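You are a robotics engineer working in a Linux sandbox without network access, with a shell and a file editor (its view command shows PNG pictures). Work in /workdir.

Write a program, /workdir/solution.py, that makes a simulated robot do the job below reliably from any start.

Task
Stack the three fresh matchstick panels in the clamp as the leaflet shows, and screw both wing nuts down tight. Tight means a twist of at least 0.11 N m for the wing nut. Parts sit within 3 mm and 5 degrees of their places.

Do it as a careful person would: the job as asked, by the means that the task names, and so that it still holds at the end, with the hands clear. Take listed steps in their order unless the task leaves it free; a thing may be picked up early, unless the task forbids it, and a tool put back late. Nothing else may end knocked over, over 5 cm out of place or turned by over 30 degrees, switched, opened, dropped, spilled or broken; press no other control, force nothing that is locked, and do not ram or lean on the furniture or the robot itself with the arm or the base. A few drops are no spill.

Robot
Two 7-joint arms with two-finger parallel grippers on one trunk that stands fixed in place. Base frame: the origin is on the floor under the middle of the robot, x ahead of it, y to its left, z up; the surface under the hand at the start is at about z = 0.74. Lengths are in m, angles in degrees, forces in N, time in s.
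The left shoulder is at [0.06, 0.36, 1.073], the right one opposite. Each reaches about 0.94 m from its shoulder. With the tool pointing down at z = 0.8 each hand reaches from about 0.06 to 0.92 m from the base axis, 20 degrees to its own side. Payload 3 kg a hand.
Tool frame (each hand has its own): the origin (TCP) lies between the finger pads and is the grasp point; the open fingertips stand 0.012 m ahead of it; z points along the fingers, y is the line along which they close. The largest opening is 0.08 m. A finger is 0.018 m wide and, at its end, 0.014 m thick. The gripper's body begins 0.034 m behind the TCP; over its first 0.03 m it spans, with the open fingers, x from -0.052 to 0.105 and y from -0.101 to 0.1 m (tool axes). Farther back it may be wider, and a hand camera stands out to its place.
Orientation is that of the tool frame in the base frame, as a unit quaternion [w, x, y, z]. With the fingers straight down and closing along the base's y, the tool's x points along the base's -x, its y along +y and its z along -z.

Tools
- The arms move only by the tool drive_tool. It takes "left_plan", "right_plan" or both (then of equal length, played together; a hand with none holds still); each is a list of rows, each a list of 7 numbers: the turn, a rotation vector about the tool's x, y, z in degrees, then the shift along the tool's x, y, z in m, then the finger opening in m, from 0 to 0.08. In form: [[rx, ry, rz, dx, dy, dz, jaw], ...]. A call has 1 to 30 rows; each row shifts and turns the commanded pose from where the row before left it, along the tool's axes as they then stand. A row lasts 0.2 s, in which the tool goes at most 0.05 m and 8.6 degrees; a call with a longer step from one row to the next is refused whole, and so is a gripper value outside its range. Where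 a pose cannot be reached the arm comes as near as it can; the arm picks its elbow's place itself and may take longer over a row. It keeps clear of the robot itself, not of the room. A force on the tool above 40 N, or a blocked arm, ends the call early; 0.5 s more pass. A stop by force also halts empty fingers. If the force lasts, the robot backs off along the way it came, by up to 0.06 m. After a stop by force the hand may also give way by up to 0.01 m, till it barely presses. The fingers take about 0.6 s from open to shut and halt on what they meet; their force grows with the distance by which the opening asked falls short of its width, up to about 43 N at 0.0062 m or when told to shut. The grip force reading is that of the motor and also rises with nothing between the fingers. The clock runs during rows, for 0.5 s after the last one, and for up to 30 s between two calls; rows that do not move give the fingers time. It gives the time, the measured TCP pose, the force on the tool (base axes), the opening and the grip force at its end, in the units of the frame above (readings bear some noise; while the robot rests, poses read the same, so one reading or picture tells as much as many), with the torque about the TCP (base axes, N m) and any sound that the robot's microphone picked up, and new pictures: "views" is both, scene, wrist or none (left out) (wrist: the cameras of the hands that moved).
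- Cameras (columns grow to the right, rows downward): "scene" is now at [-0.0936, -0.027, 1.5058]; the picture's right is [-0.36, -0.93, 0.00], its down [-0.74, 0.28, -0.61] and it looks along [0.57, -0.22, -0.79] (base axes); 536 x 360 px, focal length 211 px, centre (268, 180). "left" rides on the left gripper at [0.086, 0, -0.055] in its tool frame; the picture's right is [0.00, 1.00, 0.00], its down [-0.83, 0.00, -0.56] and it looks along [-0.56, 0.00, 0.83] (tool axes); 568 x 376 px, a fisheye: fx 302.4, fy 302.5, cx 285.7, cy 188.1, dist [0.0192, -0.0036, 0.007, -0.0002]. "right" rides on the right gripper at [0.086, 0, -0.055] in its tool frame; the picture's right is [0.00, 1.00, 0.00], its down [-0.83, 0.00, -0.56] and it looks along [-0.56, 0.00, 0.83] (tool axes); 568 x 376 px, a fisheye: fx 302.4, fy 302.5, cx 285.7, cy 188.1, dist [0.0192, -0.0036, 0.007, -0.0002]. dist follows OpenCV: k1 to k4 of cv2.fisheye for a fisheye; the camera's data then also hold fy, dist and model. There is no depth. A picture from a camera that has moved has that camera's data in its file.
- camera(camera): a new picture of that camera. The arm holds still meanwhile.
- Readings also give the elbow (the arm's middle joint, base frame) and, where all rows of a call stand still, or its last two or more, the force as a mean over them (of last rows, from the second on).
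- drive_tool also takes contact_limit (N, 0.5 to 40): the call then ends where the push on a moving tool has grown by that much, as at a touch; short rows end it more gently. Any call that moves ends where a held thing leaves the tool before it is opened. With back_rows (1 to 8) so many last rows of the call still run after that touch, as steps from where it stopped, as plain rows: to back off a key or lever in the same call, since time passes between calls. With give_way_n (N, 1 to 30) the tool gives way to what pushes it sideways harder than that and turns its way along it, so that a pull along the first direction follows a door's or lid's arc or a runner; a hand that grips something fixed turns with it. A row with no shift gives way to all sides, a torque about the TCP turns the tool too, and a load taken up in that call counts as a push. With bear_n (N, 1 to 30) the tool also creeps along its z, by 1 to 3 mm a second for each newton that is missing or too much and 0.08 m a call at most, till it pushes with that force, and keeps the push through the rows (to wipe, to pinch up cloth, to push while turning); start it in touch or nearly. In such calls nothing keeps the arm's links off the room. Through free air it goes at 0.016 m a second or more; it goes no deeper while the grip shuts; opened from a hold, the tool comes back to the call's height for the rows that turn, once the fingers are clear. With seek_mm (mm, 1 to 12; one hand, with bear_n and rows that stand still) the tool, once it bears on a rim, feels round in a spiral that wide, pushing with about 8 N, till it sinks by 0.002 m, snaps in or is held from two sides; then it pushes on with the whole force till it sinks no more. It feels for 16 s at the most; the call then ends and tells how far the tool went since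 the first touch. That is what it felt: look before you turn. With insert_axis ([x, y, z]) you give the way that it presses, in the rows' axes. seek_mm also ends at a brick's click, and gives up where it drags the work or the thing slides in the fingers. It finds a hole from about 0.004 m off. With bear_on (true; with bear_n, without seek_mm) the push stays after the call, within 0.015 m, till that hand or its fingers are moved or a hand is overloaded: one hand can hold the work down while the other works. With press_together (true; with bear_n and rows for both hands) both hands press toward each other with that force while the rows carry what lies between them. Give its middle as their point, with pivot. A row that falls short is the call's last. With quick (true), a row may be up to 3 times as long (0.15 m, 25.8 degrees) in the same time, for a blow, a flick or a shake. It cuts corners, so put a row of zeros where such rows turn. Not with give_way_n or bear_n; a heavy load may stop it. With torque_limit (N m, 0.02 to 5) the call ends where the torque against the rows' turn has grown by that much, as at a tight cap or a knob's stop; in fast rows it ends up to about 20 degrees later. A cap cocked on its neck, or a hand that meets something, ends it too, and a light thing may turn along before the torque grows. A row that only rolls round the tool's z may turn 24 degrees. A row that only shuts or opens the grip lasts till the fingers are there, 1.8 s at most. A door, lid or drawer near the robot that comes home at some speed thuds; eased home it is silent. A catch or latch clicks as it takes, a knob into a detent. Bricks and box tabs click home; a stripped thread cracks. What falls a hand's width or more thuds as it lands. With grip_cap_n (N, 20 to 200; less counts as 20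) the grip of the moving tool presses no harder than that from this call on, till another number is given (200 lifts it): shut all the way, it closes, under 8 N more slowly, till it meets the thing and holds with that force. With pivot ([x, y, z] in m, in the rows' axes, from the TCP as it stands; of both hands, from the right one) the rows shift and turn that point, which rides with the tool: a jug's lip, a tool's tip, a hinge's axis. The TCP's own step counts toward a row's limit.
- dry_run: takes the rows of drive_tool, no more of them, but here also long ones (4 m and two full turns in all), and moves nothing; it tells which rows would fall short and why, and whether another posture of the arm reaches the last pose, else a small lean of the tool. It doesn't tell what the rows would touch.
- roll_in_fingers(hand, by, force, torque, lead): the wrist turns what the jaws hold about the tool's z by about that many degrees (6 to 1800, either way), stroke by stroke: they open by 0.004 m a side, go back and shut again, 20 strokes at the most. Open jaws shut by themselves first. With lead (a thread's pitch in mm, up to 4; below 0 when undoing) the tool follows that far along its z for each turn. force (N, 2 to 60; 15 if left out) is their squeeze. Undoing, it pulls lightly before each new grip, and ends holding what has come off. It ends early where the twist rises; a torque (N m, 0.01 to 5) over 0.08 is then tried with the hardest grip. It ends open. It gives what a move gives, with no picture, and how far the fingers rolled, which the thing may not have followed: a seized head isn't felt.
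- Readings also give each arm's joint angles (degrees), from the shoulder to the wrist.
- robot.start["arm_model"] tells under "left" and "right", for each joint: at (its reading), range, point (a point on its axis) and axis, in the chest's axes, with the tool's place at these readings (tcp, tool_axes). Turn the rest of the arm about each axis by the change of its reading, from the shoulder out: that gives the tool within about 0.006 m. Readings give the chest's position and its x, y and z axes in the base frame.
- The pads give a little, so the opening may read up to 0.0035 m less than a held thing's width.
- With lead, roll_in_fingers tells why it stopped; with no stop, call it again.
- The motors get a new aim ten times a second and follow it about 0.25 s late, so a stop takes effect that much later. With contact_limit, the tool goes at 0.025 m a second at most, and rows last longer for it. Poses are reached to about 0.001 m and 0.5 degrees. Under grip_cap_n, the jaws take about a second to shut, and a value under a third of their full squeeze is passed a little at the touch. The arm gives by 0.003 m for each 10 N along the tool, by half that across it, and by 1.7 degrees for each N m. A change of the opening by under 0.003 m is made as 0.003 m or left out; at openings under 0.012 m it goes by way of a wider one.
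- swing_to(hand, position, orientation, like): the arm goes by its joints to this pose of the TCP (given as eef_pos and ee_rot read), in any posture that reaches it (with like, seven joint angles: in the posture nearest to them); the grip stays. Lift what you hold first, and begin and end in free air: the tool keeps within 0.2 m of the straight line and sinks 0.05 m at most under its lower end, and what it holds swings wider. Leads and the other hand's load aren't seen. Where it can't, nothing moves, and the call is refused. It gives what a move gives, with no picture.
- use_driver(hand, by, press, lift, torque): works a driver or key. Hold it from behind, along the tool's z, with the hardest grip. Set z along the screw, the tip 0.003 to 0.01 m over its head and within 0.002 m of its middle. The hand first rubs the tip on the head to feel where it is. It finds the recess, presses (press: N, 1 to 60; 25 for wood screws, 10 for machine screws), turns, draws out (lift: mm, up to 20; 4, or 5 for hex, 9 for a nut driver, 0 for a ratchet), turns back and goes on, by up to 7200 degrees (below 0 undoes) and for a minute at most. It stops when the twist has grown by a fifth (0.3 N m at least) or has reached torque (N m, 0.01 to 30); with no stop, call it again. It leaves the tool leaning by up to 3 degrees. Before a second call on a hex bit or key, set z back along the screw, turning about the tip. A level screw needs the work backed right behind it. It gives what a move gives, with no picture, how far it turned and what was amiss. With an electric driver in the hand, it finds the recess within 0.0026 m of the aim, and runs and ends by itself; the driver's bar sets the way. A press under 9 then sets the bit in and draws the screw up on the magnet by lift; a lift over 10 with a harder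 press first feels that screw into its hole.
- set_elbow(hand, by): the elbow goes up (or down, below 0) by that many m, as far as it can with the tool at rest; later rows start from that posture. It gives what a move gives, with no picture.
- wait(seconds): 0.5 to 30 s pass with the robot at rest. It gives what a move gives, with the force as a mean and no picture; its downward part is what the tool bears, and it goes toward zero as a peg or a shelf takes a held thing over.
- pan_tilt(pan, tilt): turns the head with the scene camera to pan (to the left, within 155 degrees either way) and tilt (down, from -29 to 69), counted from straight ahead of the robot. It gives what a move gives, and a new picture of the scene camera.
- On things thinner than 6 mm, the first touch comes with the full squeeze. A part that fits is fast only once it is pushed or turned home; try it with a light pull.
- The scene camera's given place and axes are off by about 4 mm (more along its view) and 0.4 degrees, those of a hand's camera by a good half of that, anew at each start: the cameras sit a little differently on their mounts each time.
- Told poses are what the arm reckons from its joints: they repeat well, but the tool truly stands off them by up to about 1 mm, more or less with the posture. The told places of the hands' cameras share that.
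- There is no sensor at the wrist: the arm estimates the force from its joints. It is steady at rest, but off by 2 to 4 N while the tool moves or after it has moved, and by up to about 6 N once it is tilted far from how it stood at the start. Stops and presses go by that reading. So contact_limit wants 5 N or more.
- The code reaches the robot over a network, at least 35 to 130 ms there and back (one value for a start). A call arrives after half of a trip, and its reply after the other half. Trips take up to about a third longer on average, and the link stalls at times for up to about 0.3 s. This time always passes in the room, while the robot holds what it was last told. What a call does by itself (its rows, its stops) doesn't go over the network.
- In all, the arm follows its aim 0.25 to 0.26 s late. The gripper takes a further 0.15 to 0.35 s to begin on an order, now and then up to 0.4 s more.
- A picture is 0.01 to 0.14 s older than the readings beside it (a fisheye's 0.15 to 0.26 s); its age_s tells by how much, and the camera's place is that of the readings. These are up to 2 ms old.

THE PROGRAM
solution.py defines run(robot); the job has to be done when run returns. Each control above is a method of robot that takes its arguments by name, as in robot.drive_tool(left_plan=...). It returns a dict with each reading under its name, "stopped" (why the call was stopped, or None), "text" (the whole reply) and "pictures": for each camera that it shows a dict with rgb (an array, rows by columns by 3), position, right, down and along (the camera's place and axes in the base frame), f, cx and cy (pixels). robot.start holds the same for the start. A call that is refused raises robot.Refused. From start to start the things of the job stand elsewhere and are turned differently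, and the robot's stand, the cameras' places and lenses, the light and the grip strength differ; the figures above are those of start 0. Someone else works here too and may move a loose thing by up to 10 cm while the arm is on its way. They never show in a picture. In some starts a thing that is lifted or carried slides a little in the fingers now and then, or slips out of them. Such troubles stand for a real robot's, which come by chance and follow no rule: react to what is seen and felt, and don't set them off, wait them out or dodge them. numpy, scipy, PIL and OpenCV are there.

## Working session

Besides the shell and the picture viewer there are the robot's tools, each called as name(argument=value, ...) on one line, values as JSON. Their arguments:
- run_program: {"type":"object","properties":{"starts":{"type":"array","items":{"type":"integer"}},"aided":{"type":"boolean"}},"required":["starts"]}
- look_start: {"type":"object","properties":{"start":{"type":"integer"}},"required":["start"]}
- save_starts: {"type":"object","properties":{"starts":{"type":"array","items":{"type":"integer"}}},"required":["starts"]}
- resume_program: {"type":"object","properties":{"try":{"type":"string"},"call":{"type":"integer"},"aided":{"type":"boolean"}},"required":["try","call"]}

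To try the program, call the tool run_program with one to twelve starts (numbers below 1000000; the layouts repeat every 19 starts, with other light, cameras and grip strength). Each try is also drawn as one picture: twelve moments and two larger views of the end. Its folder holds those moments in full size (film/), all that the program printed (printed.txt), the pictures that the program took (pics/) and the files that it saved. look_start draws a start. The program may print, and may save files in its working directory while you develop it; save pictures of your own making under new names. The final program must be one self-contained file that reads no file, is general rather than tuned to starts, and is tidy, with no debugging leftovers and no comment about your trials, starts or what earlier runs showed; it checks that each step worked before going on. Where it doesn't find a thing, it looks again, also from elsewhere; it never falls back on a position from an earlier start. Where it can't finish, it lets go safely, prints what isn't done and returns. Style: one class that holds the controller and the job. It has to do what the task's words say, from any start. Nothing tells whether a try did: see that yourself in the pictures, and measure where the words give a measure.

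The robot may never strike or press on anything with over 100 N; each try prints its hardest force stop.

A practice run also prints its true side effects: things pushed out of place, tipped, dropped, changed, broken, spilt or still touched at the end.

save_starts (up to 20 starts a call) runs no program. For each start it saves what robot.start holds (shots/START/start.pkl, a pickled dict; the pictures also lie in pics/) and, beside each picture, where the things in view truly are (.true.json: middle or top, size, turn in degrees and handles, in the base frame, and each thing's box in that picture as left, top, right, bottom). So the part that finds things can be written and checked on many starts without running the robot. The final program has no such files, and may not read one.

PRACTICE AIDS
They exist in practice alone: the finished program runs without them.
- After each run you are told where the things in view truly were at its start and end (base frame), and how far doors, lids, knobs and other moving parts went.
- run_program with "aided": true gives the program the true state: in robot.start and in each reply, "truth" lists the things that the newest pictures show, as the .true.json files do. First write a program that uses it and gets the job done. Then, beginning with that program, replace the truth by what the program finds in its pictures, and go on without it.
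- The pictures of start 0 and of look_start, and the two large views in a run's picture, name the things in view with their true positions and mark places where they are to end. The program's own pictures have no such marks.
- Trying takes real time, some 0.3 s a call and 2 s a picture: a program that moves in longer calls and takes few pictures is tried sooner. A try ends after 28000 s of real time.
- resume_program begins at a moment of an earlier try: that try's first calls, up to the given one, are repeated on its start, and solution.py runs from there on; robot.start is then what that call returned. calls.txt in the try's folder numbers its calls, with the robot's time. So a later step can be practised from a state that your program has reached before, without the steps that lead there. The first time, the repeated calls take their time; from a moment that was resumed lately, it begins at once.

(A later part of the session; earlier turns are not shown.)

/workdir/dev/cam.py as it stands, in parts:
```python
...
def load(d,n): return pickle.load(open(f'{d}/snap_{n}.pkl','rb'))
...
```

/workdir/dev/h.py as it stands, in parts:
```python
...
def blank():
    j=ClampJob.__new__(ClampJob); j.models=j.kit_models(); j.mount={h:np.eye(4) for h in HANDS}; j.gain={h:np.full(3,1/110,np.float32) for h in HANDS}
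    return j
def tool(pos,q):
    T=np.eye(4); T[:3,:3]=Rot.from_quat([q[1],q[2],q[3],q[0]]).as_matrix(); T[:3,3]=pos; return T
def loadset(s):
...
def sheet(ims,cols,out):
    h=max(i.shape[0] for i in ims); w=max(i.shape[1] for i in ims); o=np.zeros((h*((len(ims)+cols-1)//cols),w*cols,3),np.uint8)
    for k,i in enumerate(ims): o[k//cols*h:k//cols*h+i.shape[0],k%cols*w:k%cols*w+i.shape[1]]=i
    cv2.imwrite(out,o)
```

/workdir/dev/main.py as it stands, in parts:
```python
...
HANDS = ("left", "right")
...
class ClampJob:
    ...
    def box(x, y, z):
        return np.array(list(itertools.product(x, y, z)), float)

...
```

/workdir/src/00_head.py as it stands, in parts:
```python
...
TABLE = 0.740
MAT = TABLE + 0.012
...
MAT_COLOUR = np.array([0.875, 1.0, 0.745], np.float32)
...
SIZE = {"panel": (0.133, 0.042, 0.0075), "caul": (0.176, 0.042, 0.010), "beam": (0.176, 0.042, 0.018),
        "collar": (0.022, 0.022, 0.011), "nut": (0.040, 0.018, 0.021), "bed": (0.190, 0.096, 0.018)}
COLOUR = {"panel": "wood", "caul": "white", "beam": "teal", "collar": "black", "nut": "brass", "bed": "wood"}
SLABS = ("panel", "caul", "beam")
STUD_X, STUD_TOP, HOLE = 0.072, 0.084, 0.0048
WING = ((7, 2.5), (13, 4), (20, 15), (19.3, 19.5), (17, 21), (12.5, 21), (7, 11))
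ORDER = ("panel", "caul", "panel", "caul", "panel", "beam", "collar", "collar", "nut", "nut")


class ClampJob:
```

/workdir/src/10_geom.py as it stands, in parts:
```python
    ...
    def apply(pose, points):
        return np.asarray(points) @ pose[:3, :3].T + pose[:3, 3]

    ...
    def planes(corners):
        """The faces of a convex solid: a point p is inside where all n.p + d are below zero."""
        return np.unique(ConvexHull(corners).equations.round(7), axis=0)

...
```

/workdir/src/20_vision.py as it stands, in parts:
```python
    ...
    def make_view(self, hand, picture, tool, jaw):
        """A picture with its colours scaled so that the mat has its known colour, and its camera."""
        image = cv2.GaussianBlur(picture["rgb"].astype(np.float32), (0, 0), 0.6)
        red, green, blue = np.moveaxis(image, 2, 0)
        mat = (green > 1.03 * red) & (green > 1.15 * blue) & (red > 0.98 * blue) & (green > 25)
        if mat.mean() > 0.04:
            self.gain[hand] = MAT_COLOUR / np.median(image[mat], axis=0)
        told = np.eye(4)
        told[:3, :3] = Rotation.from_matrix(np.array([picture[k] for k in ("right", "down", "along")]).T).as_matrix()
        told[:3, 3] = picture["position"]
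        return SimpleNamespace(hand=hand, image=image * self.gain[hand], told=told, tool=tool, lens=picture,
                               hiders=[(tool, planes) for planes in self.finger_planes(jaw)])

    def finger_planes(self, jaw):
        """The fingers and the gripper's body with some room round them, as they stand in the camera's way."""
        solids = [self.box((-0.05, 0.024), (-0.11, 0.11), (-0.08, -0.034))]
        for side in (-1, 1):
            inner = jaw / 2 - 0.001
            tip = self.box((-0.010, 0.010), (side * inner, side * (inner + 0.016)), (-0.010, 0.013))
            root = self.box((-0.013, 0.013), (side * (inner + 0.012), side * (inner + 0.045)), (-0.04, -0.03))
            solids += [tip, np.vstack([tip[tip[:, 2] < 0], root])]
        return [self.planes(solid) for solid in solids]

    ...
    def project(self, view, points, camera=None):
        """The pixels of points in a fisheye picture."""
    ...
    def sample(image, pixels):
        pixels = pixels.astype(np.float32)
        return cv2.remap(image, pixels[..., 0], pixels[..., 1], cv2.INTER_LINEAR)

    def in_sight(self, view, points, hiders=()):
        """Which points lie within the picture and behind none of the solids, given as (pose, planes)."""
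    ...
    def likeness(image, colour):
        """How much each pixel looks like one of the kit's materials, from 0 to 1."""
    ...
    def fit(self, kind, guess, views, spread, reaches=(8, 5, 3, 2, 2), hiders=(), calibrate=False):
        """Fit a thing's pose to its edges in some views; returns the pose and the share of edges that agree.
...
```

View /workdir/dev/a.png

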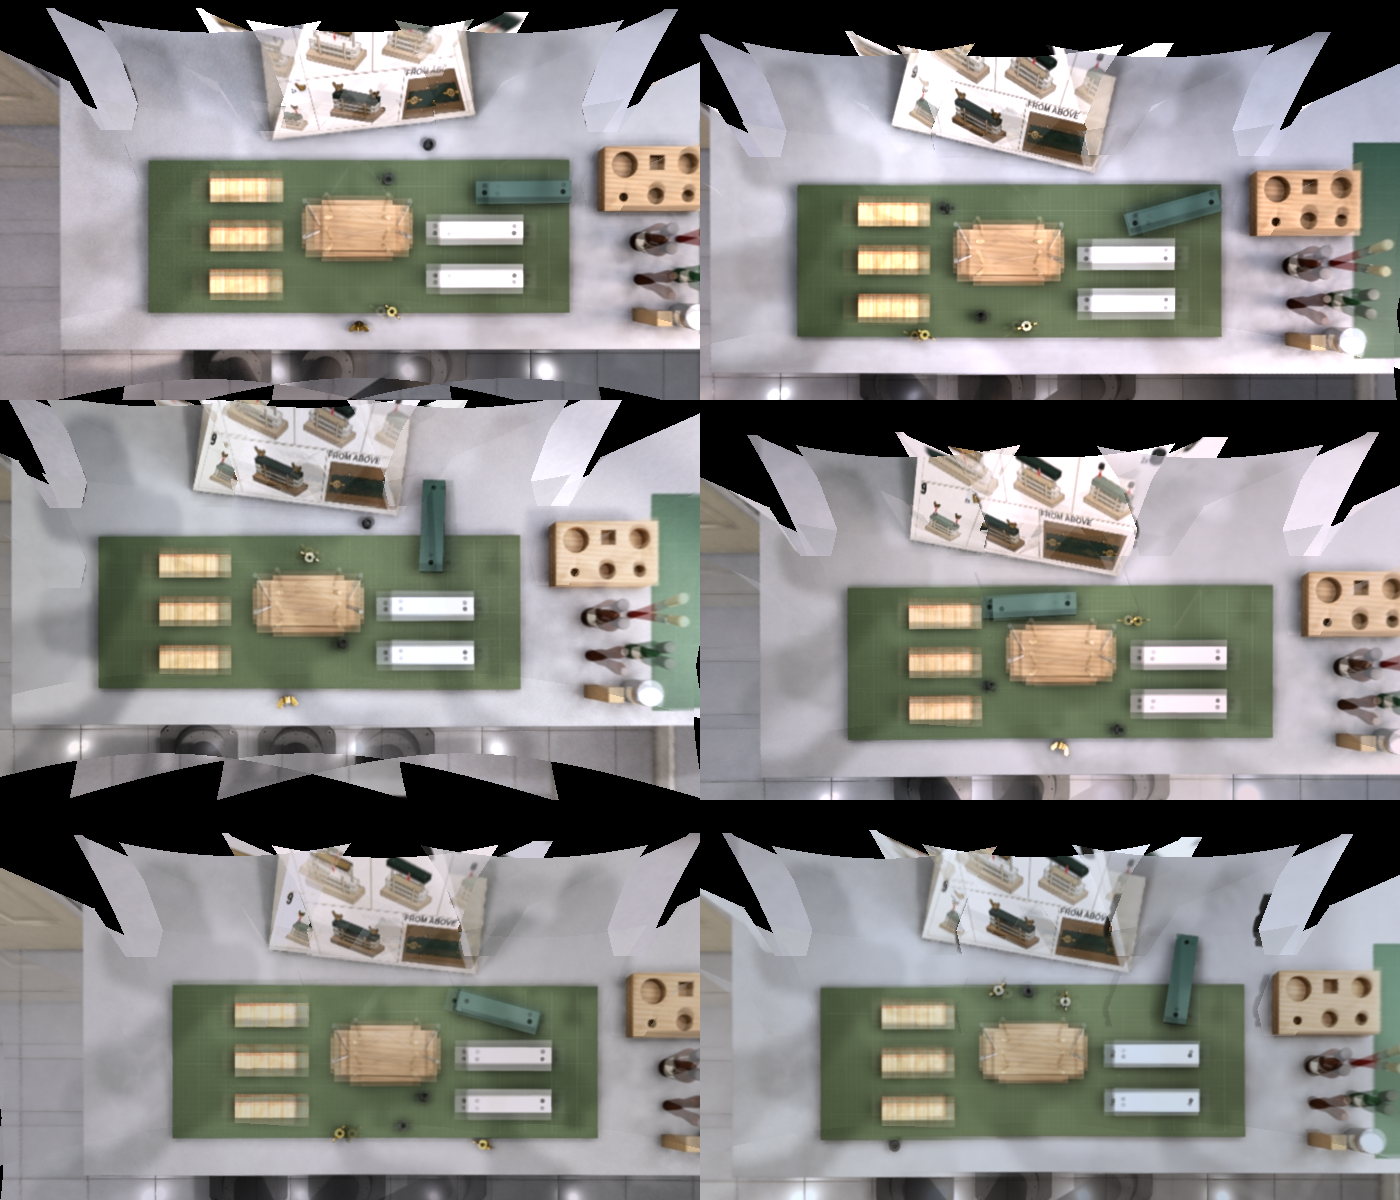

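```bash
cd /workdir && python - <<'E'
s=open('src/20_vision.py').read()
s=s.replace('''            self.gain[hand] = MAT_COLOUR / np.median(image[mat], axis=0)
''','''            gain = MAT_COLOUR / np.median(image[mat], axis=0)
            grey = (self.likeness(image * gain, "white") > 0.2) & (image.max(axis=2) < 245)
            if grey.mean() > 0.02:
                white = np.median(image[grey], axis=0)
                gain = gain[1] * white[1] / white
            self.gain[hand] = gain
''').replace("tip = self.box((-0.010, 0.010), (side * inner, side * (inner + 0.016)), (-0.010, 0.013))","tip = self.box((-0.011, 0.011), (side * inner, side * (inner + 0.017)), (-0.010, 0.014))")
s=s.replace("A picture with its colours scaled so that the mat has its known colour, and its camera.","A picture with its camera, its colours scaled so that grey is grey and the mat's green is one.")
open('src/20_vision.py','w').write(s)
E
cat > src/30_find.py <<'E'
    # ---------------------------------------------------------------- finding things

    def chart(self, views, level, middle, half, feature, hiders=()):
        """A feature of the pictures laid out on a level plane; returns the grid, the values and what was seen."""
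        x, y = (np.arange(m - h, m + h, CELL) for m, h in zip(middle, half))
        grid = np.stack([*np.meshgrid(x, y, indexing="ij"), np.full((len(x), len(y)), level)], axis=2)
        total, weights = np.zeros(grid.shape[:2]), np.zeros(grid.shape[:2])
        for view in views:
            away = grid - view.told[:3, 3]
            weight = self.in_sight(view, grid.reshape(-1, 3), hiders).reshape(grid.shape[:2])
            weight = weight * (away[..., 2] / np.linalg.norm(away, axis=2)) ** 6
            total += weight * self.sample(feature(view.image), self.project(view, grid))
            weights += weight
        return grid, total / (weights + 1e-9), weights > 0.004

    @staticmethod
    def patch_mean(values, seen, yaw, inner, outer):
        """Round each cell, the mean over a turned rectangle without an inner one, and how much of it was seen."""
        side = np.arange(-(np.hypot(*outer) // (2 * CELL)) - 1, np.hypot(*outer) // (2 * CELL) + 2) * CELL
        x, y = np.meshgrid(side, side, indexing="ij")
        cos, sin = np.cos(np.radians(yaw)), np.sin(np.radians(yaw))
        along, across = 2 * np.abs(x * cos + y * sin), 2 * np.abs(y * cos - x * sin)
        patch = (along <= outer[0]) & (across <= outer[1]) & ~((along < inner[0]) & (across < inner[1]))
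        total, share = (cv2.filter2D(layer.astype(np.float32), -1, (patch / patch.sum()).astype(np.float32),
                                     borderType=cv2.BORDER_CONSTANT) for layer in (values * seen, seen))
        return total / np.maximum(share, 0.5), share

    def candidates(self, kind, views, middle, half, floor=MAT, hiders=(), count=6):
        """Rough poses of things of a kind that lie at about the level of a floor, the likeliest first."""
        size = np.array(SIZE[kind][:2]) if kind not in ROUND else np.full(2, 0.018)
        level = floor + (0.0 if kind in ROUND else 0.014)
        grid, like, seen = self.chart(views, level, middle, half, lambda im: self.likeness(im, COLOUR[kind]), hiders)
        yaws = np.arange(0, 180, 6) if kind not in ROUND else [0]
        scores = []
        for yaw in yaws:
            inside = self.patch_mean(like, seen, yaw, (0, 0), size)[0]
            if kind in ROUND:
                around = self.patch_mean(like, seen, yaw, size + 0.022, size + 0.036)[0]
            else:
                ends = self.patch_mean(like, seen, yaw, size + 0.008, size + (0.03, 0))[0]
                sides = self.patch_mean(like, seen, yaw, size + 0.008, size + (0, 0.03))[0]
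                around = np.maximum(ends, sides) * 0.6 + (ends + sides) * 0.2
            scores.append(inside - around)
        best, turn = np.max(scores, axis=0), np.argmax(scores, axis=0)
        found = []
        while len(found) < count and best.max() > 0.15:
            cell = np.unravel_index(best.argmax(), best.shape)
            pose = self.pose((*grid[cell][:2], floor + SIZE[kind][2] / 2), z=yaws[turn[cell]])
            found.append((best[cell], pose))
            best[(np.abs(self.apply(np.linalg.inv(pose), grid)[..., :2]) < size * 0.5 + 0.012).all(axis=2)] = 0
        return found

    def find_leaflet(self, views):
        """The middle of the leaflet's foot, from the dark line that it leaves on the table."""
        def line(image):
            light = image.min(axis=2)
            filled = cv2.morphologyEx(light, cv2.MORPH_CLOSE, np.ones((7, 7), np.uint8))
            return np.clip((filled - light) / filled.clip(0.1) / 0.2, 0, 1) * (filled > 1.1)

        grid, lines, seen = self.chart(views, TABLE, self.bed[:2, 3] + (0.25, 0), (0.2, 0.45), line)
        seen &= self.apply(np.linalg.inv(self.board), grid)[..., 1] > BOARD[1] / 2 + 0.008
        yaws = np.arange(60, 121)
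        scores = np.array([self.patch_mean(lines, seen, yaw, (0, 0), (LEAFLET[1], 0.005))[0] for yaw in yaws])
        k, *cell = np.unravel_index((scores - 4 * (grid[..., 0] - grid[0, 0, 0]) * 0.5).argmax(), scores.shape)
        self.dbg = lines * seen, scores.max(), scores[k, cell[0], cell[1]]
        return self.pose(grid[tuple(cell)], z=yaws[k] - 90)

    def find_board(self, views):
        """The pose of the green board; its y points away from the robot."""
        grid, like, seen = self.chart(views, MAT, self.bed[:2, 3], (0.3, 0.6), lambda im: self.likeness(im, "mat"))
        _, labels, stats, _ = cv2.connectedComponentsWithStats(((like > 0.5) & seen).astype(np.uint8))
        cells = grid[labels == 1 + stats[1:, cv2.CC_STAT_AREA].argmax()][:, :2]
        middle, (length, width), yaw = cv2.minAreaRect(cells.astype(np.float32))
        return self.pose((*middle, MAT), z=(yaw + 90 * (length < width)) % 180 - 180)

    def outline_score(self, kind, pose, crops):
        """How well a thing's filled outline covers the pixels of its colour, and no others."""
        score = 0.0
        for view, corner, like, seen in crops:
            drawn = np.zeros(like.shape, np.uint8)
            for solid in self.models[kind].solids:
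                pixels = (self.project(view, self.apply(pose, solid)) - corner) * 8
                cv2.fillConvexPoly(drawn, cv2.convexHull(pixels.astype(np.int32)), 1, shift=3)
            common = (drawn * like).sum()
            score += common / ((drawn * seen).sum() + like.sum() - common + 1)
        return score / len(crops)

    def orient(self, kind, place, views, hiders=()):
        """The pose of a collar or nut that lies near a place, any way up, and how well it fits."""
        crops, rays = [], []
        for view in views:
            middle, camera = self.project(view, place), self.camera(view)
            if not self.in_sight(view, place[None], hiders)[0]:
                continue
            depth = np.linalg.norm(place - camera[:3, 3])
            reach = int(0.036 * view.lens["f"] / depth)
            corner = np.round(middle).astype(int) - reach
            pixels = corner + np.stack(np.meshgrid(*[np.arange(2 * reach + 1)] * 2), axis=2)
            steps = np.linalg.pinv((self.project(view, place + 1e-3 * np.eye(3)) - middle).T / 1e-3)
            points = place + (pixels - middle) @ steps.T
            seen = self.in_sight(view, points.reshape(-1, 3), hiders).reshape(pixels.shape[:2])
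            like = self.likeness(self.sample(view.image, pixels), COLOUR[kind]) * seen
            count, labels = cv2.connectedComponents(cv2.dilate((like > 0.4).astype(np.uint8), np.ones((3, 3))))
            near = like * np.exp(-(np.linalg.norm(pixels - middle, axis=2) / (0.4 * reach)) ** 2)
            if count > 1:
                like = like * (labels == 1 + np.bincount(labels.ravel(), near.ravel())[1:].argmax())
                crops.append((view, corner, like, seen))
                rays.append(((points * like[..., None]).sum(axis=(0, 1)) / like.sum(), camera[:3, 3]))
        if not crops:
            return None, 0.0
        across = [np.eye(3) - np.outer(a - eye, a - eye) / ((a - eye) @ (a - eye)) for a, eye in rays]
        across.append(np.diag((0, 0, 0.01)))
        middle = np.linalg.solve(sum(across), sum(m @ a for m, a in zip(across, [a for a, _ in rays] + [place])))
        poses = [self.pose(middle) @ turn for turn in self.lies[kind]]
        poses.sort(key=lambda pose: -self.outline_score(kind, pose, crops))
        views = [crop[0] for crop in crops]
        fits = [self.fit(kind, pose, views, (0.004,) * 3 + (12,) * 3, (6, 4, 3, 2, 2), hiders) for pose in poses[:6]]
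        scores = [(self.outline_score(kind, pose, crops) + share) / 2 for pose, share in fits]
        return fits[np.argmax(scores)][0], max(scores)

    def ways_to_lie(self, kind):
        """Turns that cover the ways a round part can lie, with the middle of its outline at the origin."""
        spins = range(0, 180, 30) if kind == "nut" else [0]
        turns = [self.pose(z=yaw) for yaw in (range(0, 180, 15) if kind == "nut" else [0])]
        for lean in (30, 60, 90, 125, 155) if kind == "nut" else (30, 60, 90):
            for heading in np.arange(0, 360, 24 / np.sin(np.radians(lean))):
                turns += [self.pose(x=lean, z=heading) @ self.pose(z=spin) for spin in spins]
        return [turn @ self.pose((0, 0, 0.0025 * (kind == "nut"))) for turn in turns]

E
python - <<'E'
s=open('/workdir/src/00_head.py').read()
s=s.replace('SLABS = ("panel", "caul", "beam")\n','SLABS = ("panel", "caul", "beam")\nROUND = ("collar", "nut")\nBOARD = (0.84, 0.30)\nLEAFLET = (0.193, 0.42, 0.265)\nCELL = 0.003\n')
open('/workdir/src/00_head.py','w').write(s)
s=open('/workdir/dev/h.py').read()
s=s.replace("    return j\ndef tool","    j.lies={k:j.ways_to_lie(k) for k in ROUND}\n    return j\ndef tool")
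open('/workdir/dev/h.py','w').write(s)
E
cat > dev/t5.py <<'E'
from h import *
ims=[]
for s in map(int,sys.argv[1:]):
    j,V,things=loadset(s); S=[v for v in V if v.tag=='survey']; t0=time.time()
    c=j.candidates('bed',S,(0.55,-0.1),(0.35,0.65)); bed=[p for k,p,t in things if k=='bed'][0]
    def err(k,p):
        e=[(np.linalg.norm((p-q)[:2,3])*1e3,(j.yaw(p)-j.yaw(q)+90)%180-90) for kk,q,t in things if kk==k]
        if not e: return '?'
        e=min(e); return '(%.0f,%.0f)'%e if e[0]<25 else '(X %.2f %.2f)'%tuple(p[:2,3])
    print(s,'bed',' '.join('%.2f%s'%(a,err('bed',p)) for a,p in c[:3]),end=' ')
    j.bed=c[0][1]; j.board=j.find_board(S); print('board',err('board',j.board),end=' ')
    L=j.find_leaflet(S); print('leaflet',err('leaflet',L@j.pose((LEAFLET[0]/2,0,0),z=90)),np.round(j.dbg[1:],2),'%.1fs'%(time.time()-t0))
    ims.append(cv2.cvtColor((j.dbg[0][::-1,::-1]*255).astype(np.uint8),cv2.COLOR_GRAY2BGR))
    wedge=np.array([(x,y,z) for y in(-.22,.22) for x,z in((-.003,0),(.196,0),(.0965,.275))]); H=[(L,j.planes(wedge))]
    for k in ['panel','caul','beam','collar','nut']:
        t0=time.time(); c=j.candidates(k,S,(0.55,-0.1),(0.35,0.65),hiders=H)
        print('   ',k,' '.join('%.2f%s'%(a,err(k,p)) for a,p in c),'%.1fs'%(time.time()-t0))
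sheet(ims,4,'dev/a.png')
E
python dev/t5.py $(seq 0 17)
```

```text
0 bed 0.61(X 0.79 0.50) 0.58(X 0.65 -0.73) 0.53(11,0) board (X 0.58 0.07) leaflet (X 0.93 0.58) [0.27 0.26] 1.8s
    panel 0.92(2,0) 0.91(2,0) 0.89(4,0) 0.69(X 0.76 0.48) 0.60(X 0.36 -0.75) 0.58(X 0.67 -0.70) 1.0s
    caul 0.93(5,0) 0.93(5,0) 0.58(X 0.79 -0.74) 0.41(X 0.34 -0.75) 0.37(X 0.90 -0.36) 0.36(X 0.88 -0.70) 1.1s
    beam 0.74(5,-1) 0.16(X 0.79 -0.34) 1.1s
    collar 0.98(3,11) 0.74(4,60) 0.68(X 0.20 -0.33) 0.67(X 0.20 -0.01) 0.64(X 0.20 0.28) 0.56(X 0.20 0.16) 0.4s
    nut 0.88(6,-90) 0.59(1,-47) 0.54(X 0.61 -0.69) 0.46(X 0.81 -0.36) 0.46(X 0.68 -0.70) 0.40(X 0.79 -0.27) 0.4s
1 bed 0.54(9,0) 0.53(X 0.88 0.51) 0.52(X 0.70 -0.68) board (2,0) leaflet (1,0) [0.66 0.66] 1.9s
    panel 0.94(4,0) 0.94(4,0) 0.93(4,0) 0.56(X 0.42 -0.72) 0.50(X 0.72 -0.65) 0.49(X 0.55 -0.08) 1.0s
    caul 0.88(0,0) 0.86(3,0) 0.38(X 0.74 -0.28) 0.37(X 0.86 -0.73) 0.32(X 0.89 -0.59) 0.30(X 0.55 -0.75) 1.1s
    beam 0.88(2,3) 0.18(X 0.76 -0.35) 0.17(X 0.64 -0.50) 0.16(X 0.69 -0.53) 0.16(X 0.81 -0.40) 0.16(X 0.70 -0.42) 1.1s
    collar 0.88(X 0.21 -0.29) 0.86(0,6) 0.83(5,-23) 0.72(X 0.73 -0.40) 0.65(X 0.21 0.05) 0.64(X 0.28 -0.21) 0.4s
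    nut 0.49(7,71) 0.36(X 0.66 -0.71) 0.33(X 0.65 -0.64) 0.33(X 0.73 -0.71) 0.32(9,53) 0.31(X 0.73 -0.66) 0.4s
2 bed 0.53(X 0.70 -0.64) 0.51(17,0) 0.37(X 0.47 0.15) board (X 0.57 -0.26) leaflet (X 0.84 -0.74) [0.29 0.29] 1.8s
    panel 0.95(1,0) 0.92(1,0) 0.92(1,0) 0.54(X 0.68 -0.71) 0.52(X 0.85 0.55) 0.49(X 0.69 -0.56) 1.0s
    caul 0.96(1,0) 0.95(1,0) 0.43(X 0.41 -0.73) 0.36(X 0.81 0.15) 0.35(X 0.90 -0.15) 0.34(X 0.79 -0.07) 1.1s
    beam 0.66(3,2) 0.29(X 0.48 -0.75) 0.26(X 0.79 -0.18) 0.21(X 0.67 -0.75) 0.18(X 0.64 -0.39) 0.16(X 0.69 -0.40) 1.1s
    collar 0.93(X 0.21 -0.24) 0.92(4,14) 0.88(2,0) 0.79(X 0.21 0.09) 0.64(X 0.82 -0.00) 0.63(X 0.21 -0.22) 0.4s
    nut 0.59(X 0.66 -0.72) 0.48(X 0.66 -0.66) 0.47(X 0.73 -0.72) 0.44(X 0.65 -0.59) 0.43(5,-29) 0.42(X 0.73 -0.61) 0.4s
3 bed 0.57(X 0.59 -0.73) 0.50(20,6) 0.49(X 0.74 0.50) board (X 0.48 -0.36) leaflet (X 0.74 -0.89) [0.32 0.32] 1.8s
    panel 0.71(2,0) 0.58(X 0.62 -0.71) 0.56(2,0) 0.53(X 0.31 -0.75) 0.48(X 0.54 -0.70) 0.47(X 0.47 -0.75) 1.1s
    caul 0.87(1,0) 0.86(1,0) 0.56(X 0.87 -0.70) 0.49(X 0.86 -0.17) 0.39(X 0.64 -0.36) 0.37(X 0.89 0.09) 1.1s
    beam 0.85(3,-1) 0.20(X 0.86 -0.11) 0.19(X 0.71 -0.51) 0.18(X 0.69 -0.46) 0.17(X 0.62 -0.47) 0.15(X 0.70 -0.23) 1.1s
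    collar 1.00(X 0.89 -0.37) 0.92(2,88) 0.91(4,67) 0.77(X 0.63 -0.47) 0.64(X 0.67 -0.47) 0.61(X 0.55 -0.64) 0.4s
    nut 0.67(2,50) 0.55(X 0.55 -0.70) 0.41(7,31) 0.41(X 0.63 -0.71) 0.23(X 0.70 -0.29) 0.23(X 0.72 -0.10) 0.4s
4 bed 0.64(X 0.66 -0.74) 0.51(10,0) 0.39(X 0.81 -0.28) board (X 0.58 -0.39) leaflet (X 0.85 -0.92) [0.32 0.22] 1.8s
    panel 0.94(3,0) 0.93(3,0) 0.90(3,0) 0.56(X 0.73 -0.75) 0.56(X 0.64 -0.75) 0.50(X 0.69 -0.71) 1.0s
    caul 0.94(3,0) 0.93(3,0) 0.41(X 0.88 -0.68) 0.38(X 0.90 -0.23) 0.38(X 0.25 0.51) 0.37(X 0.81 -0.16) 1.1s
    beam 0.62(3,-2) 0.19(X 0.81 -0.24) 1.0s
    collar 0.91(X 0.21 -0.39) 0.84(1,84) 0.82(1,-9) 0.73(X 0.21 -0.06) 0.57(X 0.84 -0.07) 0.47(X 0.28 -0.32) 0.4s
    nut 0.61(2,61) 0.47(X 0.65 -0.75) 0.30(10,24) 0.26(X 0.83 -0.20) 0.26(X 0.82 -0.31) 0.21(X 0.74 -0.75) 0.4s
5 bed 0.51(18,6) 0.47(X 0.60 -0.63) 0.40(X 0.37 0.16) board (2,0) leaflet (2,0) [0.82 0.82] 1.9s
    panel 0.96(4,0) 0.96(4,0) 0.95(4,0) 0.69(X 0.76 0.55) 0.54(X 0.32 -0.65) 0.51(X 0.59 -0.56) 1.0s
    caul 0.92(1,0) 0.91(1,0) 0.46(X 0.32 -0.73) 0.41(X 0.30 -0.70) 0.40(X 0.79 -0.73) 0.37(X 0.36 -0.58) 1.1s
    beam 0.80(2,3) 0.18(X 0.65 -0.75) 0.18(X 0.74 -0.75) 0.16(X 0.57 -0.49) 0.16(X 0.62 -0.49) 0.16(X 0.58 -0.31) 1.0s
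    collar 0.90(2,-69) 0.82(6,23) 0.66(X 0.86 0.15) 0.64(X 0.47 -0.60) 0.64(X 0.55 -0.54) 0.63(X 0.63 -0.54) 0.4s
    nut 0.79(0,-60) 0.70(X 0.63 -0.67) 0.66(X 0.56 -0.67) 0.62(X 0.63 -0.73) 0.62(X 0.56 -0.72) 0.61(X 0.63 -0.61) 0.4s
6 bed 0.51(18,0) 0.50(X 0.70 -0.64) 0.36(X 0.47 0.16) board (2,0) leaflet (1,0) [0.7 0.7] 1.9s
    panel 0.94(1,0) 0.93(1,0) 0.91(1,0) 0.61(X 0.85 0.55) 0.52(X 0.68 -0.71) 0.51(X 0.72 -0.60) 1.0s
    caul 0.92(4,0) 0.92(5,0) 0.45(X 0.89 -0.73) 0.44(X 0.41 -0.73) 0.38(X 0.52 -0.64) 0.38(X 0.52 -0.75) 1.0s
    beam 0.83(7,1) 0.30(X 0.80 -0.26) 0.28(X 0.83 -0.27) 0.19(X 0.76 -0.28) 0.17(X 0.83 -0.35) 0.17(X 0.65 -0.28) 1.0s
    collar 0.94(4,-34) 0.83(3,78) 0.71(X 0.21 -0.24) 0.60(X 0.28 -0.18) 0.54(X 0.73 -0.53) 0.52(X 0.89 0.17) 0.4s
    nut 0.68(X 0.66 -0.72) 0.57(X 0.66 -0.66) 0.55(X 0.73 -0.72) 0.55(X 0.65 -0.59) 0.48(8,84) 0.44(X 0.73 -0.66) 0.3s
7 bed 0.52(X 0.70 -0.64) 0.52(7,0) 0.38(X 0.82 -0.15) board (X 0.58 -0.27) leaflet (X 0.84 -0.75) [0.34 0.34] 1.7s
    panel 0.91(3,0) 0.91(3,0) 0.87(5,0) 0.60(X 0.89 0.09) 0.49(X 0.69 -0.56) 0.49(X 0.72 -0.61) 1.0s
    caul 0.92(4,0) 0.92(4,0) 0.47(X 0.42 -0.73) 0.43(X 0.53 -0.75) 0.42(X 0.90 -0.14) 0.42(X 0.81 0.17) 1.0s
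    beam 0.86(3,0) 0.20(X 0.82 -0.14) 0.18(X 0.65 -0.21) 0.17(X 0.70 -0.21) 0.17(X 0.65 -0.41) 0.17(X 0.70 -0.41) 1.1s
    collar 0.99(4,-22) 0.80(5,-33) 0.72(X 0.21 0.09) 0.67(X 0.21 -0.24) 0.64(X 0.73 -0.54) 0.63(X 0.89 0.21) 0.4s
    nut 0.76(2,19) 0.57(X 0.66 -0.72) 0.50(X 0.66 -0.67) 0.47(X 0.73 -0.67) 0.45(X 0.73 -0.73) 0.40(X 0.73 -0.61) 0.4s
8 bed 0.53(X 0.60 -0.64) 0.50(18,0) 0.39(X 0.87 -0.07) board (X 0.47 -0.26) leaflet (X 0.79 -0.18) [0.49 0.41] 1.8s
    panel 0.75(1,0) 0.74(2,0) 0.62(2,0) 0.53(X 0.58 -0.71) 0.50(X 0.59 -0.56) 0.49(X 0.62 -0.67) 1.0s
    caul 0.91(1,0) 0.90(1,0) 0.39(X 0.79 -0.73) 0.37(X 0.31 -0.73) 0.34(X 0.70 0.07) 0.30(X 0.56 0.19) 1.1s
    beam 0.56(4,0) 0.29(X 0.61 -0.75) 0.29(X 0.37 -0.75) 0.19(X 0.48 -0.74) 0.18(X 0.72 -0.75) 1.1s
    collar 0.89(2,26) 0.86(4,-85) 0.55(X 0.63 -0.53) 0.54(X 0.34 -0.69) 0.50(X 0.69 0.10) 0.48(X 0.25 -0.75) 0.4s
    nut 0.84(2,48) 0.63(1,59) 0.50(X 0.56 -0.72) 0.44(X 0.63 -0.72) 0.41(X 0.56 -0.66) 0.38(X 0.63 -0.61) 0.4s
9 bed 0.58(X 0.60 -0.74) 0.51(21,-6) 0.37(X 0.69 -0.23) board (X 0.47 -0.36) leaflet (X 0.74 -0.85) [0.32 0.32] 1.8s
    panel 0.95(2,0) 0.94(2,0) 0.92(2,0) 0.57(X 0.62 -0.71) 0.53(X 0.54 -0.71) 0.50(X 0.58 -0.67) 1.0s
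    caul 0.95(4,0) 0.95(4,0) 0.41(X 0.88 -0.03) 0.40(X 0.86 -0.16) 0.38(X 0.86 -0.61) 0.37(X 0.89 0.08) 1.1s
    beam 0.67(4,3) 0.19(X 0.69 -0.22) 0.16(X 0.61 -0.02) 0.15(X 0.55 -0.01) 1.1s
    collar 0.85(2,-25) 0.83(1,84) 0.82(X 0.88 -0.36) 0.56(X 0.85 0.13) 0.55(X 0.90 -0.41) 0.49(X 0.83 0.13) 0.4s
    nut 0.60(3,85) 0.44(X 0.55 -0.70) 0.42(6,-70) 0.39(X 0.63 -0.71) 0.37(X 0.89 0.01) 0.34(X 0.69 -0.27) 0.4s
10 bed 0.58(X 0.60 -0.69) 0.51(16,6) 0.48(X 0.78 0.52) board (X 0.47 -0.32) leaflet (X 0.74 -0.79) [0.3 0.3] 1.9s
    panel 0.90(1,0) 0.90(2,0) 0.90(2,0) 0.62(X 0.32 -0.72) 0.51(X 0.58 -0.61) 0.46(X 0.69 -0.22) 1.1s
    caul 0.94(3,0) 0.93(3,0) 0.45(X 0.88 -0.36) 0.41(X 0.29 -0.74) 0.38(X 0.84 -0.22) 0.37(X 0.84 -0.10) 1.1s
    beam 0.77(1,0) 0.20(X 0.71 -0.22) 0.17(X 0.55 -0.46) 0.17(X 0.60 -0.46) 0.16(X 0.54 -0.27) 0.15(X 0.64 -0.27) 1.1s
    collar 0.91(1,-64) 0.91(2,38) 0.65(X 0.34 -0.74) 0.60(X 0.24 -0.53) 0.58(X 0.55 -0.59) 0.57(X 0.63 -0.59) 0.4s
    nut 0.46(X 0.56 -0.72) 0.45(10,-41) 0.45(X 0.55 -0.65) 0.37(X 0.63 -0.72) 0.37(14,-84) 0.37(X 0.63 -0.66) 0.4s
11 bed 0.65(X 0.55 -0.75) 0.51(12,-6) 0.35(X 0.69 -0.33) board (X 0.47 -0.40) leaflet (X 0.73 -0.50) [0.33 0.24] 1.9s
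    panel 0.76(4,0) 0.74(4,0) 0.59(X 0.78 -0.28) 0.58(X 0.62 -0.75) 0.57(4,0) 0.53(X 0.53 -0.75) 1.1s
    caul 0.87(2,0) 0.84(2,0) 0.43(X 0.86 -0.16) 0.35(X 0.85 -0.25) 0.34(X 0.88 -0.01) 0.33(X 0.57 0.03) 1.1s
    beam 0.53(2,-3) 0.17(X 0.66 -0.38) 1.1s
    collar 0.87(2,7) 0.71(1,40) 0.57(X 0.25 -0.57) 0.55(X 0.24 -0.08) 0.49(X 0.24 0.15) 0.49(X 0.25 -0.28) 0.4s
    nut 0.74(4,36) 0.58(6,-67) 0.47(X 0.55 -0.75) 0.36(X 0.86 -0.14) 0.31(X 0.70 -0.28) 0.16(X 0.87 -0.12) 0.4s
12 bed 0.58(X 0.64 -0.73) 0.51(5,-6) 0.49(X 0.79 0.50) board (X 0.52 -0.36) leaflet (X 0.83 -0.27) [0.41 0.41] 1.9s
    panel 0.91(2,0) 0.90(1,0) 0.89(1,0) 0.58(X 0.67 -0.71) 0.55(X 0.36 -0.75) 0.52(X 0.59 -0.70) 1.1s
    caul 0.94(2,0) 0.93(2,0) 0.46(X 0.79 -0.74) 0.33(X 0.88 -0.70) 0.33(X 0.88 -0.04) 0.33(X 0.34 -0.04) 1.1s
    beam 0.73(3,3) 0.18(X 0.63 -0.56) 0.17(X 0.59 -0.57) 0.15(X 0.63 -0.37) 0.15(X 0.57 -0.48) 1.1s
    collar 0.93(3,-81) 0.90(1,-3) 0.88(X 0.20 0.28) 0.84(X 0.20 -0.01) 0.77(X 0.20 -0.33) 0.75(X 0.20 0.26) 0.4s
    nut 0.75(5,-29) 0.59(4,-6) 0.34(X 0.68 -0.71) 0.29(X 0.60 -0.69) 0.18(X 0.66 -0.71) 0.4s
13 bed 0.50(20,6) 0.49(X 0.70 -0.64) 0.36(X 0.47 0.18) board (1,0) leaflet (6,0) [0.49 0.49] 1.9s
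    panel 0.96(1,0) 0.95(1,0) 0.92(2,0) 0.51(X 0.73 -0.61) 0.48(X 0.42 -0.65) 0.47(X 0.69 -0.56) 1.1s
    caul 0.91(1,0) 0.91(3,0) 0.45(X 0.41 -0.73) 0.43(X 0.89 -0.73) 0.38(X 0.53 -0.75) 0.33(X 0.89 -0.54) 1.1s
    beam 0.78(3,0) 0.18(X 0.74 -0.24) 0.17(X 0.65 -0.21) 0.16(X 0.70 -0.21) 0.15(X 0.65 -0.41) 0.15(X 0.70 -0.41) 1.1s
    collar 0.95(4,74) 0.86(1,47) 0.78(X 0.21 -0.24) 0.72(X 0.21 0.39) 0.70(X 0.65 -0.54) 0.65(X 0.21 0.09) 0.4s
    nut 0.91(1,3) 0.73(3,4) 0.66(X 0.66 -0.72) 0.55(X 0.73 -0.73) 0.55(X 0.66 -0.67) 0.52(X 0.65 -0.60) 0.4s
14 bed 0.51(X 0.78 0.52) 0.50(18,0) 0.49(X 0.60 -0.68) board (X 0.55 0.11) leaflet (X 0.96 0.03) [0.27 0.26] 1.8s
    panel 0.77(4,0) 0.77(2,0) 0.66(2,0) 0.56(X 0.32 -0.71) 0.49(X 0.82 -0.15) 0.48(X 0.84 -0.03) 1.1s
    caul 0.89(5,0) 0.89(5,0) 0.43(X 0.88 -0.34) 0.42(X 0.87 -0.67) 0.40(X 0.76 -0.73) 0.38(X 0.82 -0.25) 1.1s
    beam 0.74(6,2) 0.18(X 0.73 -0.40) 0.17(X 0.71 -0.45) 1.1s
    collar 1.00(X 0.89 -0.23) 0.93(5,43) 0.89(2,47) 0.68(X 0.79 -0.58) 0.55(X 0.75 -0.26) 0.54(X 0.75 -0.56) 0.4s
    nut 0.43(X 0.57 -0.70) 0.39(8,50) 0.36(X 0.56 -0.64) 0.34(X 0.63 -0.65) 0.31(X 0.72 -0.18) 0.29(X 0.63 -0.71) 0.4s
15 bed 0.58(X 0.69 -0.68) 0.51(16,-6) 0.39(X 0.88 0.52) board (X 0.57 -0.31) leaflet (X 0.84 -0.80) [0.3  0.26] 1.8s
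    panel 0.90(2,0) 0.90(2,0) 0.74(2,0) 0.58(X 0.42 -0.72) 0.49(X 0.69 -0.61) 0.45(X 0.55 -0.16) 1.1s
    caul 0.94(3,0) 0.94(0,0) 0.34(X 0.81 0.09) 0.34(X 0.75 -0.68) 0.33(X 0.89 -0.19) 0.33(X 0.84 -0.06) 1.1s
    beam 0.71(4,0) 0.19(X 0.81 -0.22) 0.16(X 0.74 -0.54) 0.16(X 0.78 -0.52) 1.1s
    collar 0.98(X 0.21 -0.28) 0.94(3,79) 0.85(1,23) 0.64(X 0.28 -0.21) 0.57(X 0.43 -0.73) 0.50(X 0.21 -0.30) 0.4s
    nut 0.47(1,32) 0.37(X 0.66 -0.71) 0.37(X 0.65 -0.64) 0.36(10,-75) 0.31(X 0.72 -0.71) 0.31(X 0.73 -0.66) 0.4s
16 bed 0.52(X 0.70 -0.64) 0.51(17,6) 0.36(X 0.67 0.17) board (X 0.58 -0.26) leaflet (X 0.84 -0.76) [0.35 0.32] 1.8s
    panel 0.95(3,0) 0.95(1,0) 0.94(3,0) 0.50(X 0.69 -0.56) 0.50(X 0.68 -0.71) 0.48(X 0.55 -0.03) 1.1s
    caul 0.92(1,0) 0.91(3,0) 0.43(X 0.41 -0.73) 0.41(X 0.88 -0.52) 0.38(X 0.81 -0.12) 0.36(X 0.90 -0.21) 1.1s
    beam 0.62(4,0) 0.20(X 0.47 -0.74) 0.15(X 0.69 -0.41) 1.1s
    collar 0.94(X 0.21 -0.24) 0.83(X 0.21 0.09) 0.82(3,-27) 0.77(X 0.21 0.39) 0.75(5,76) 0.64(X 0.28 -0.18) 0.4s
    nut 0.62(X 0.66 -0.72) 0.61(3,4) 0.53(X 0.65 -0.59) 0.48(X 0.73 -0.72) 0.46(X 0.66 -0.66) 0.43(X 0.73 -0.67) 0.4s
17 bed 0.64(X 0.56 -0.75) 0.52(14,6) 0.40(X 0.74 0.45) board (X 0.47 -0.39) leaflet (X 0.77 -0.30) [0.39 0.39] 1.9s
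    panel 0.96(3,0) 0.96(4,0) 0.93(3,0) 0.55(X 0.63 -0.75) 0.54(X 0.54 -0.75) 0.49(X 0.58 -0.71) 1.1s
    caul 0.95(2,0) 0.94(2,0) 0.49(X 0.86 -0.06) 0.35(X 0.83 -0.74) 0.31(X 0.86 -0.11) 0.30(X 0.87 0.32) 1.2s
    beam 0.79(1,3) 0.26(X 0.67 -0.39) 0.24(X 0.67 -0.42) 0.21(X 0.64 -0.51) 0.18(X 0.65 -0.45) 0.16(X 0.60 -0.36) 1.2s
    collar 0.90(3,12) 0.89(1,18) 0.54(X 0.63 -0.69) 0.51(X 0.25 0.14) 0.46(X 0.55 -0.69) 0.43(X 0.25 -0.01) 0.4s
    nut 0.87(3,-59) 0.72(2,-38) 0.47(X 0.55 -0.75) 0.21(X 0.64 -0.75) 0.19(X 0.45 -0.13) 0.4s
```

```bash
cd /workdir && cat > dev/t6.py <<'E'
from h import *
P={k:[] for k in ['beam','panel','bed','nut','collar','mat','caul']}
ims=[]
for s in range(18):
    j,V,things=loadset(s); bed=[p for k,p,t in things if k=='bed'][0]
    for h in HANDS: j.fit('bed',bed,[v for v in V if v.hand==h and v.tag in('bed','survey')],(.005,.005,.0005,.1,.1,2),reaches=(12,8,5,3,2,2),calibrate=True)
    for v in V:
        for k,p,t in things:
            if k=='board':
                X=j.apply(p,np.random.uniform(-1,1,(60,3))*[.41,.14,0]); X[:,2]=MAT
                ok=j.in_sight(v,X)
                for kk,pp,tt in things:
                    if kk in SIZE: ok&=(abs(j.apply(np.linalg.inv(pp),X))[:,:2]>np.array(SIZE[kk][:2])/2+(.05 if kk=='bed' else .015)).any(1)
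                if ok.any(): P['mat'].append(j.sample(v.image,j.project(v,X[ok])[None])[0])
            if k in SIZE and t['tilt'] in (0,180):
                sz=np.array(SIZE[k])/2
                if k=='nut': X=np.random.uniform(-1,1,(40,3))*[.005,.005,.004]+[0,0,-.005]
                elif k=='collar': X=np.random.uniform(-1,1,(40,3))*[.006,.006,.004]
                elif k=='bed': X=np.random.uniform(-1,1,(20,3))*[.04,.04,0]
                else: X=np.random.uniform(-1,1,(20,3))*(sz-[.025,.005,.001])
                X=j.apply(p,X); ok=j.in_sight(v,X)&(np.linalg.norm(X-v.told[:3,3],axis=1)<.42)
                if ok.any(): P[k].append(j.sample(v.image,j.project(v,X[ok])[None])[0])
    del V
pickle.dump({k:np.vstack(x) for k,x in P.items()},open('/tmp/P.pkl','wb'))
E
python dev/t6.py; cat > dev/t7.py <<'E'
from h import *
P=pickle.load(open('/tmp/P.pkl','rb')); ims=[]
for k,x in P.items():
    L=x.mean(1); w=(x[:,0]-x[:,1])/(L+.08); y=(x[:,1]-x[:,2])/(L+.08)
    im=np.full((440,440,3),255,np.uint8)
    for g in np.arange(-1,1.3,.1):
        c=(150,)*3 if abs(g)<.01 else (230,)*3
        cv2.line(im,(int(240+g*250),0),(int(240+g*250),440),c); cv2.line(im,(0,int(360-g*250)),(440,int(360-g*250)),c)
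    for a,b,l in list(zip(w,y,L))[::max(1,len(L)//6000)]:
        cv2.circle(im,(int(240+a*250),int(360-b*250)),0,cv2.applyColorMap(np.uint8([[min(l/2.4,1)*255]]),cv2.COLORMAP_JET)[0,0].tolist())
    cv2.putText(im,k,(5,20),0,.7,(0,0,0),2); ims.append(im)
sheet(ims,4,'dev/a.png')
E
python dev/t7.py
```

```text
(no output)
```

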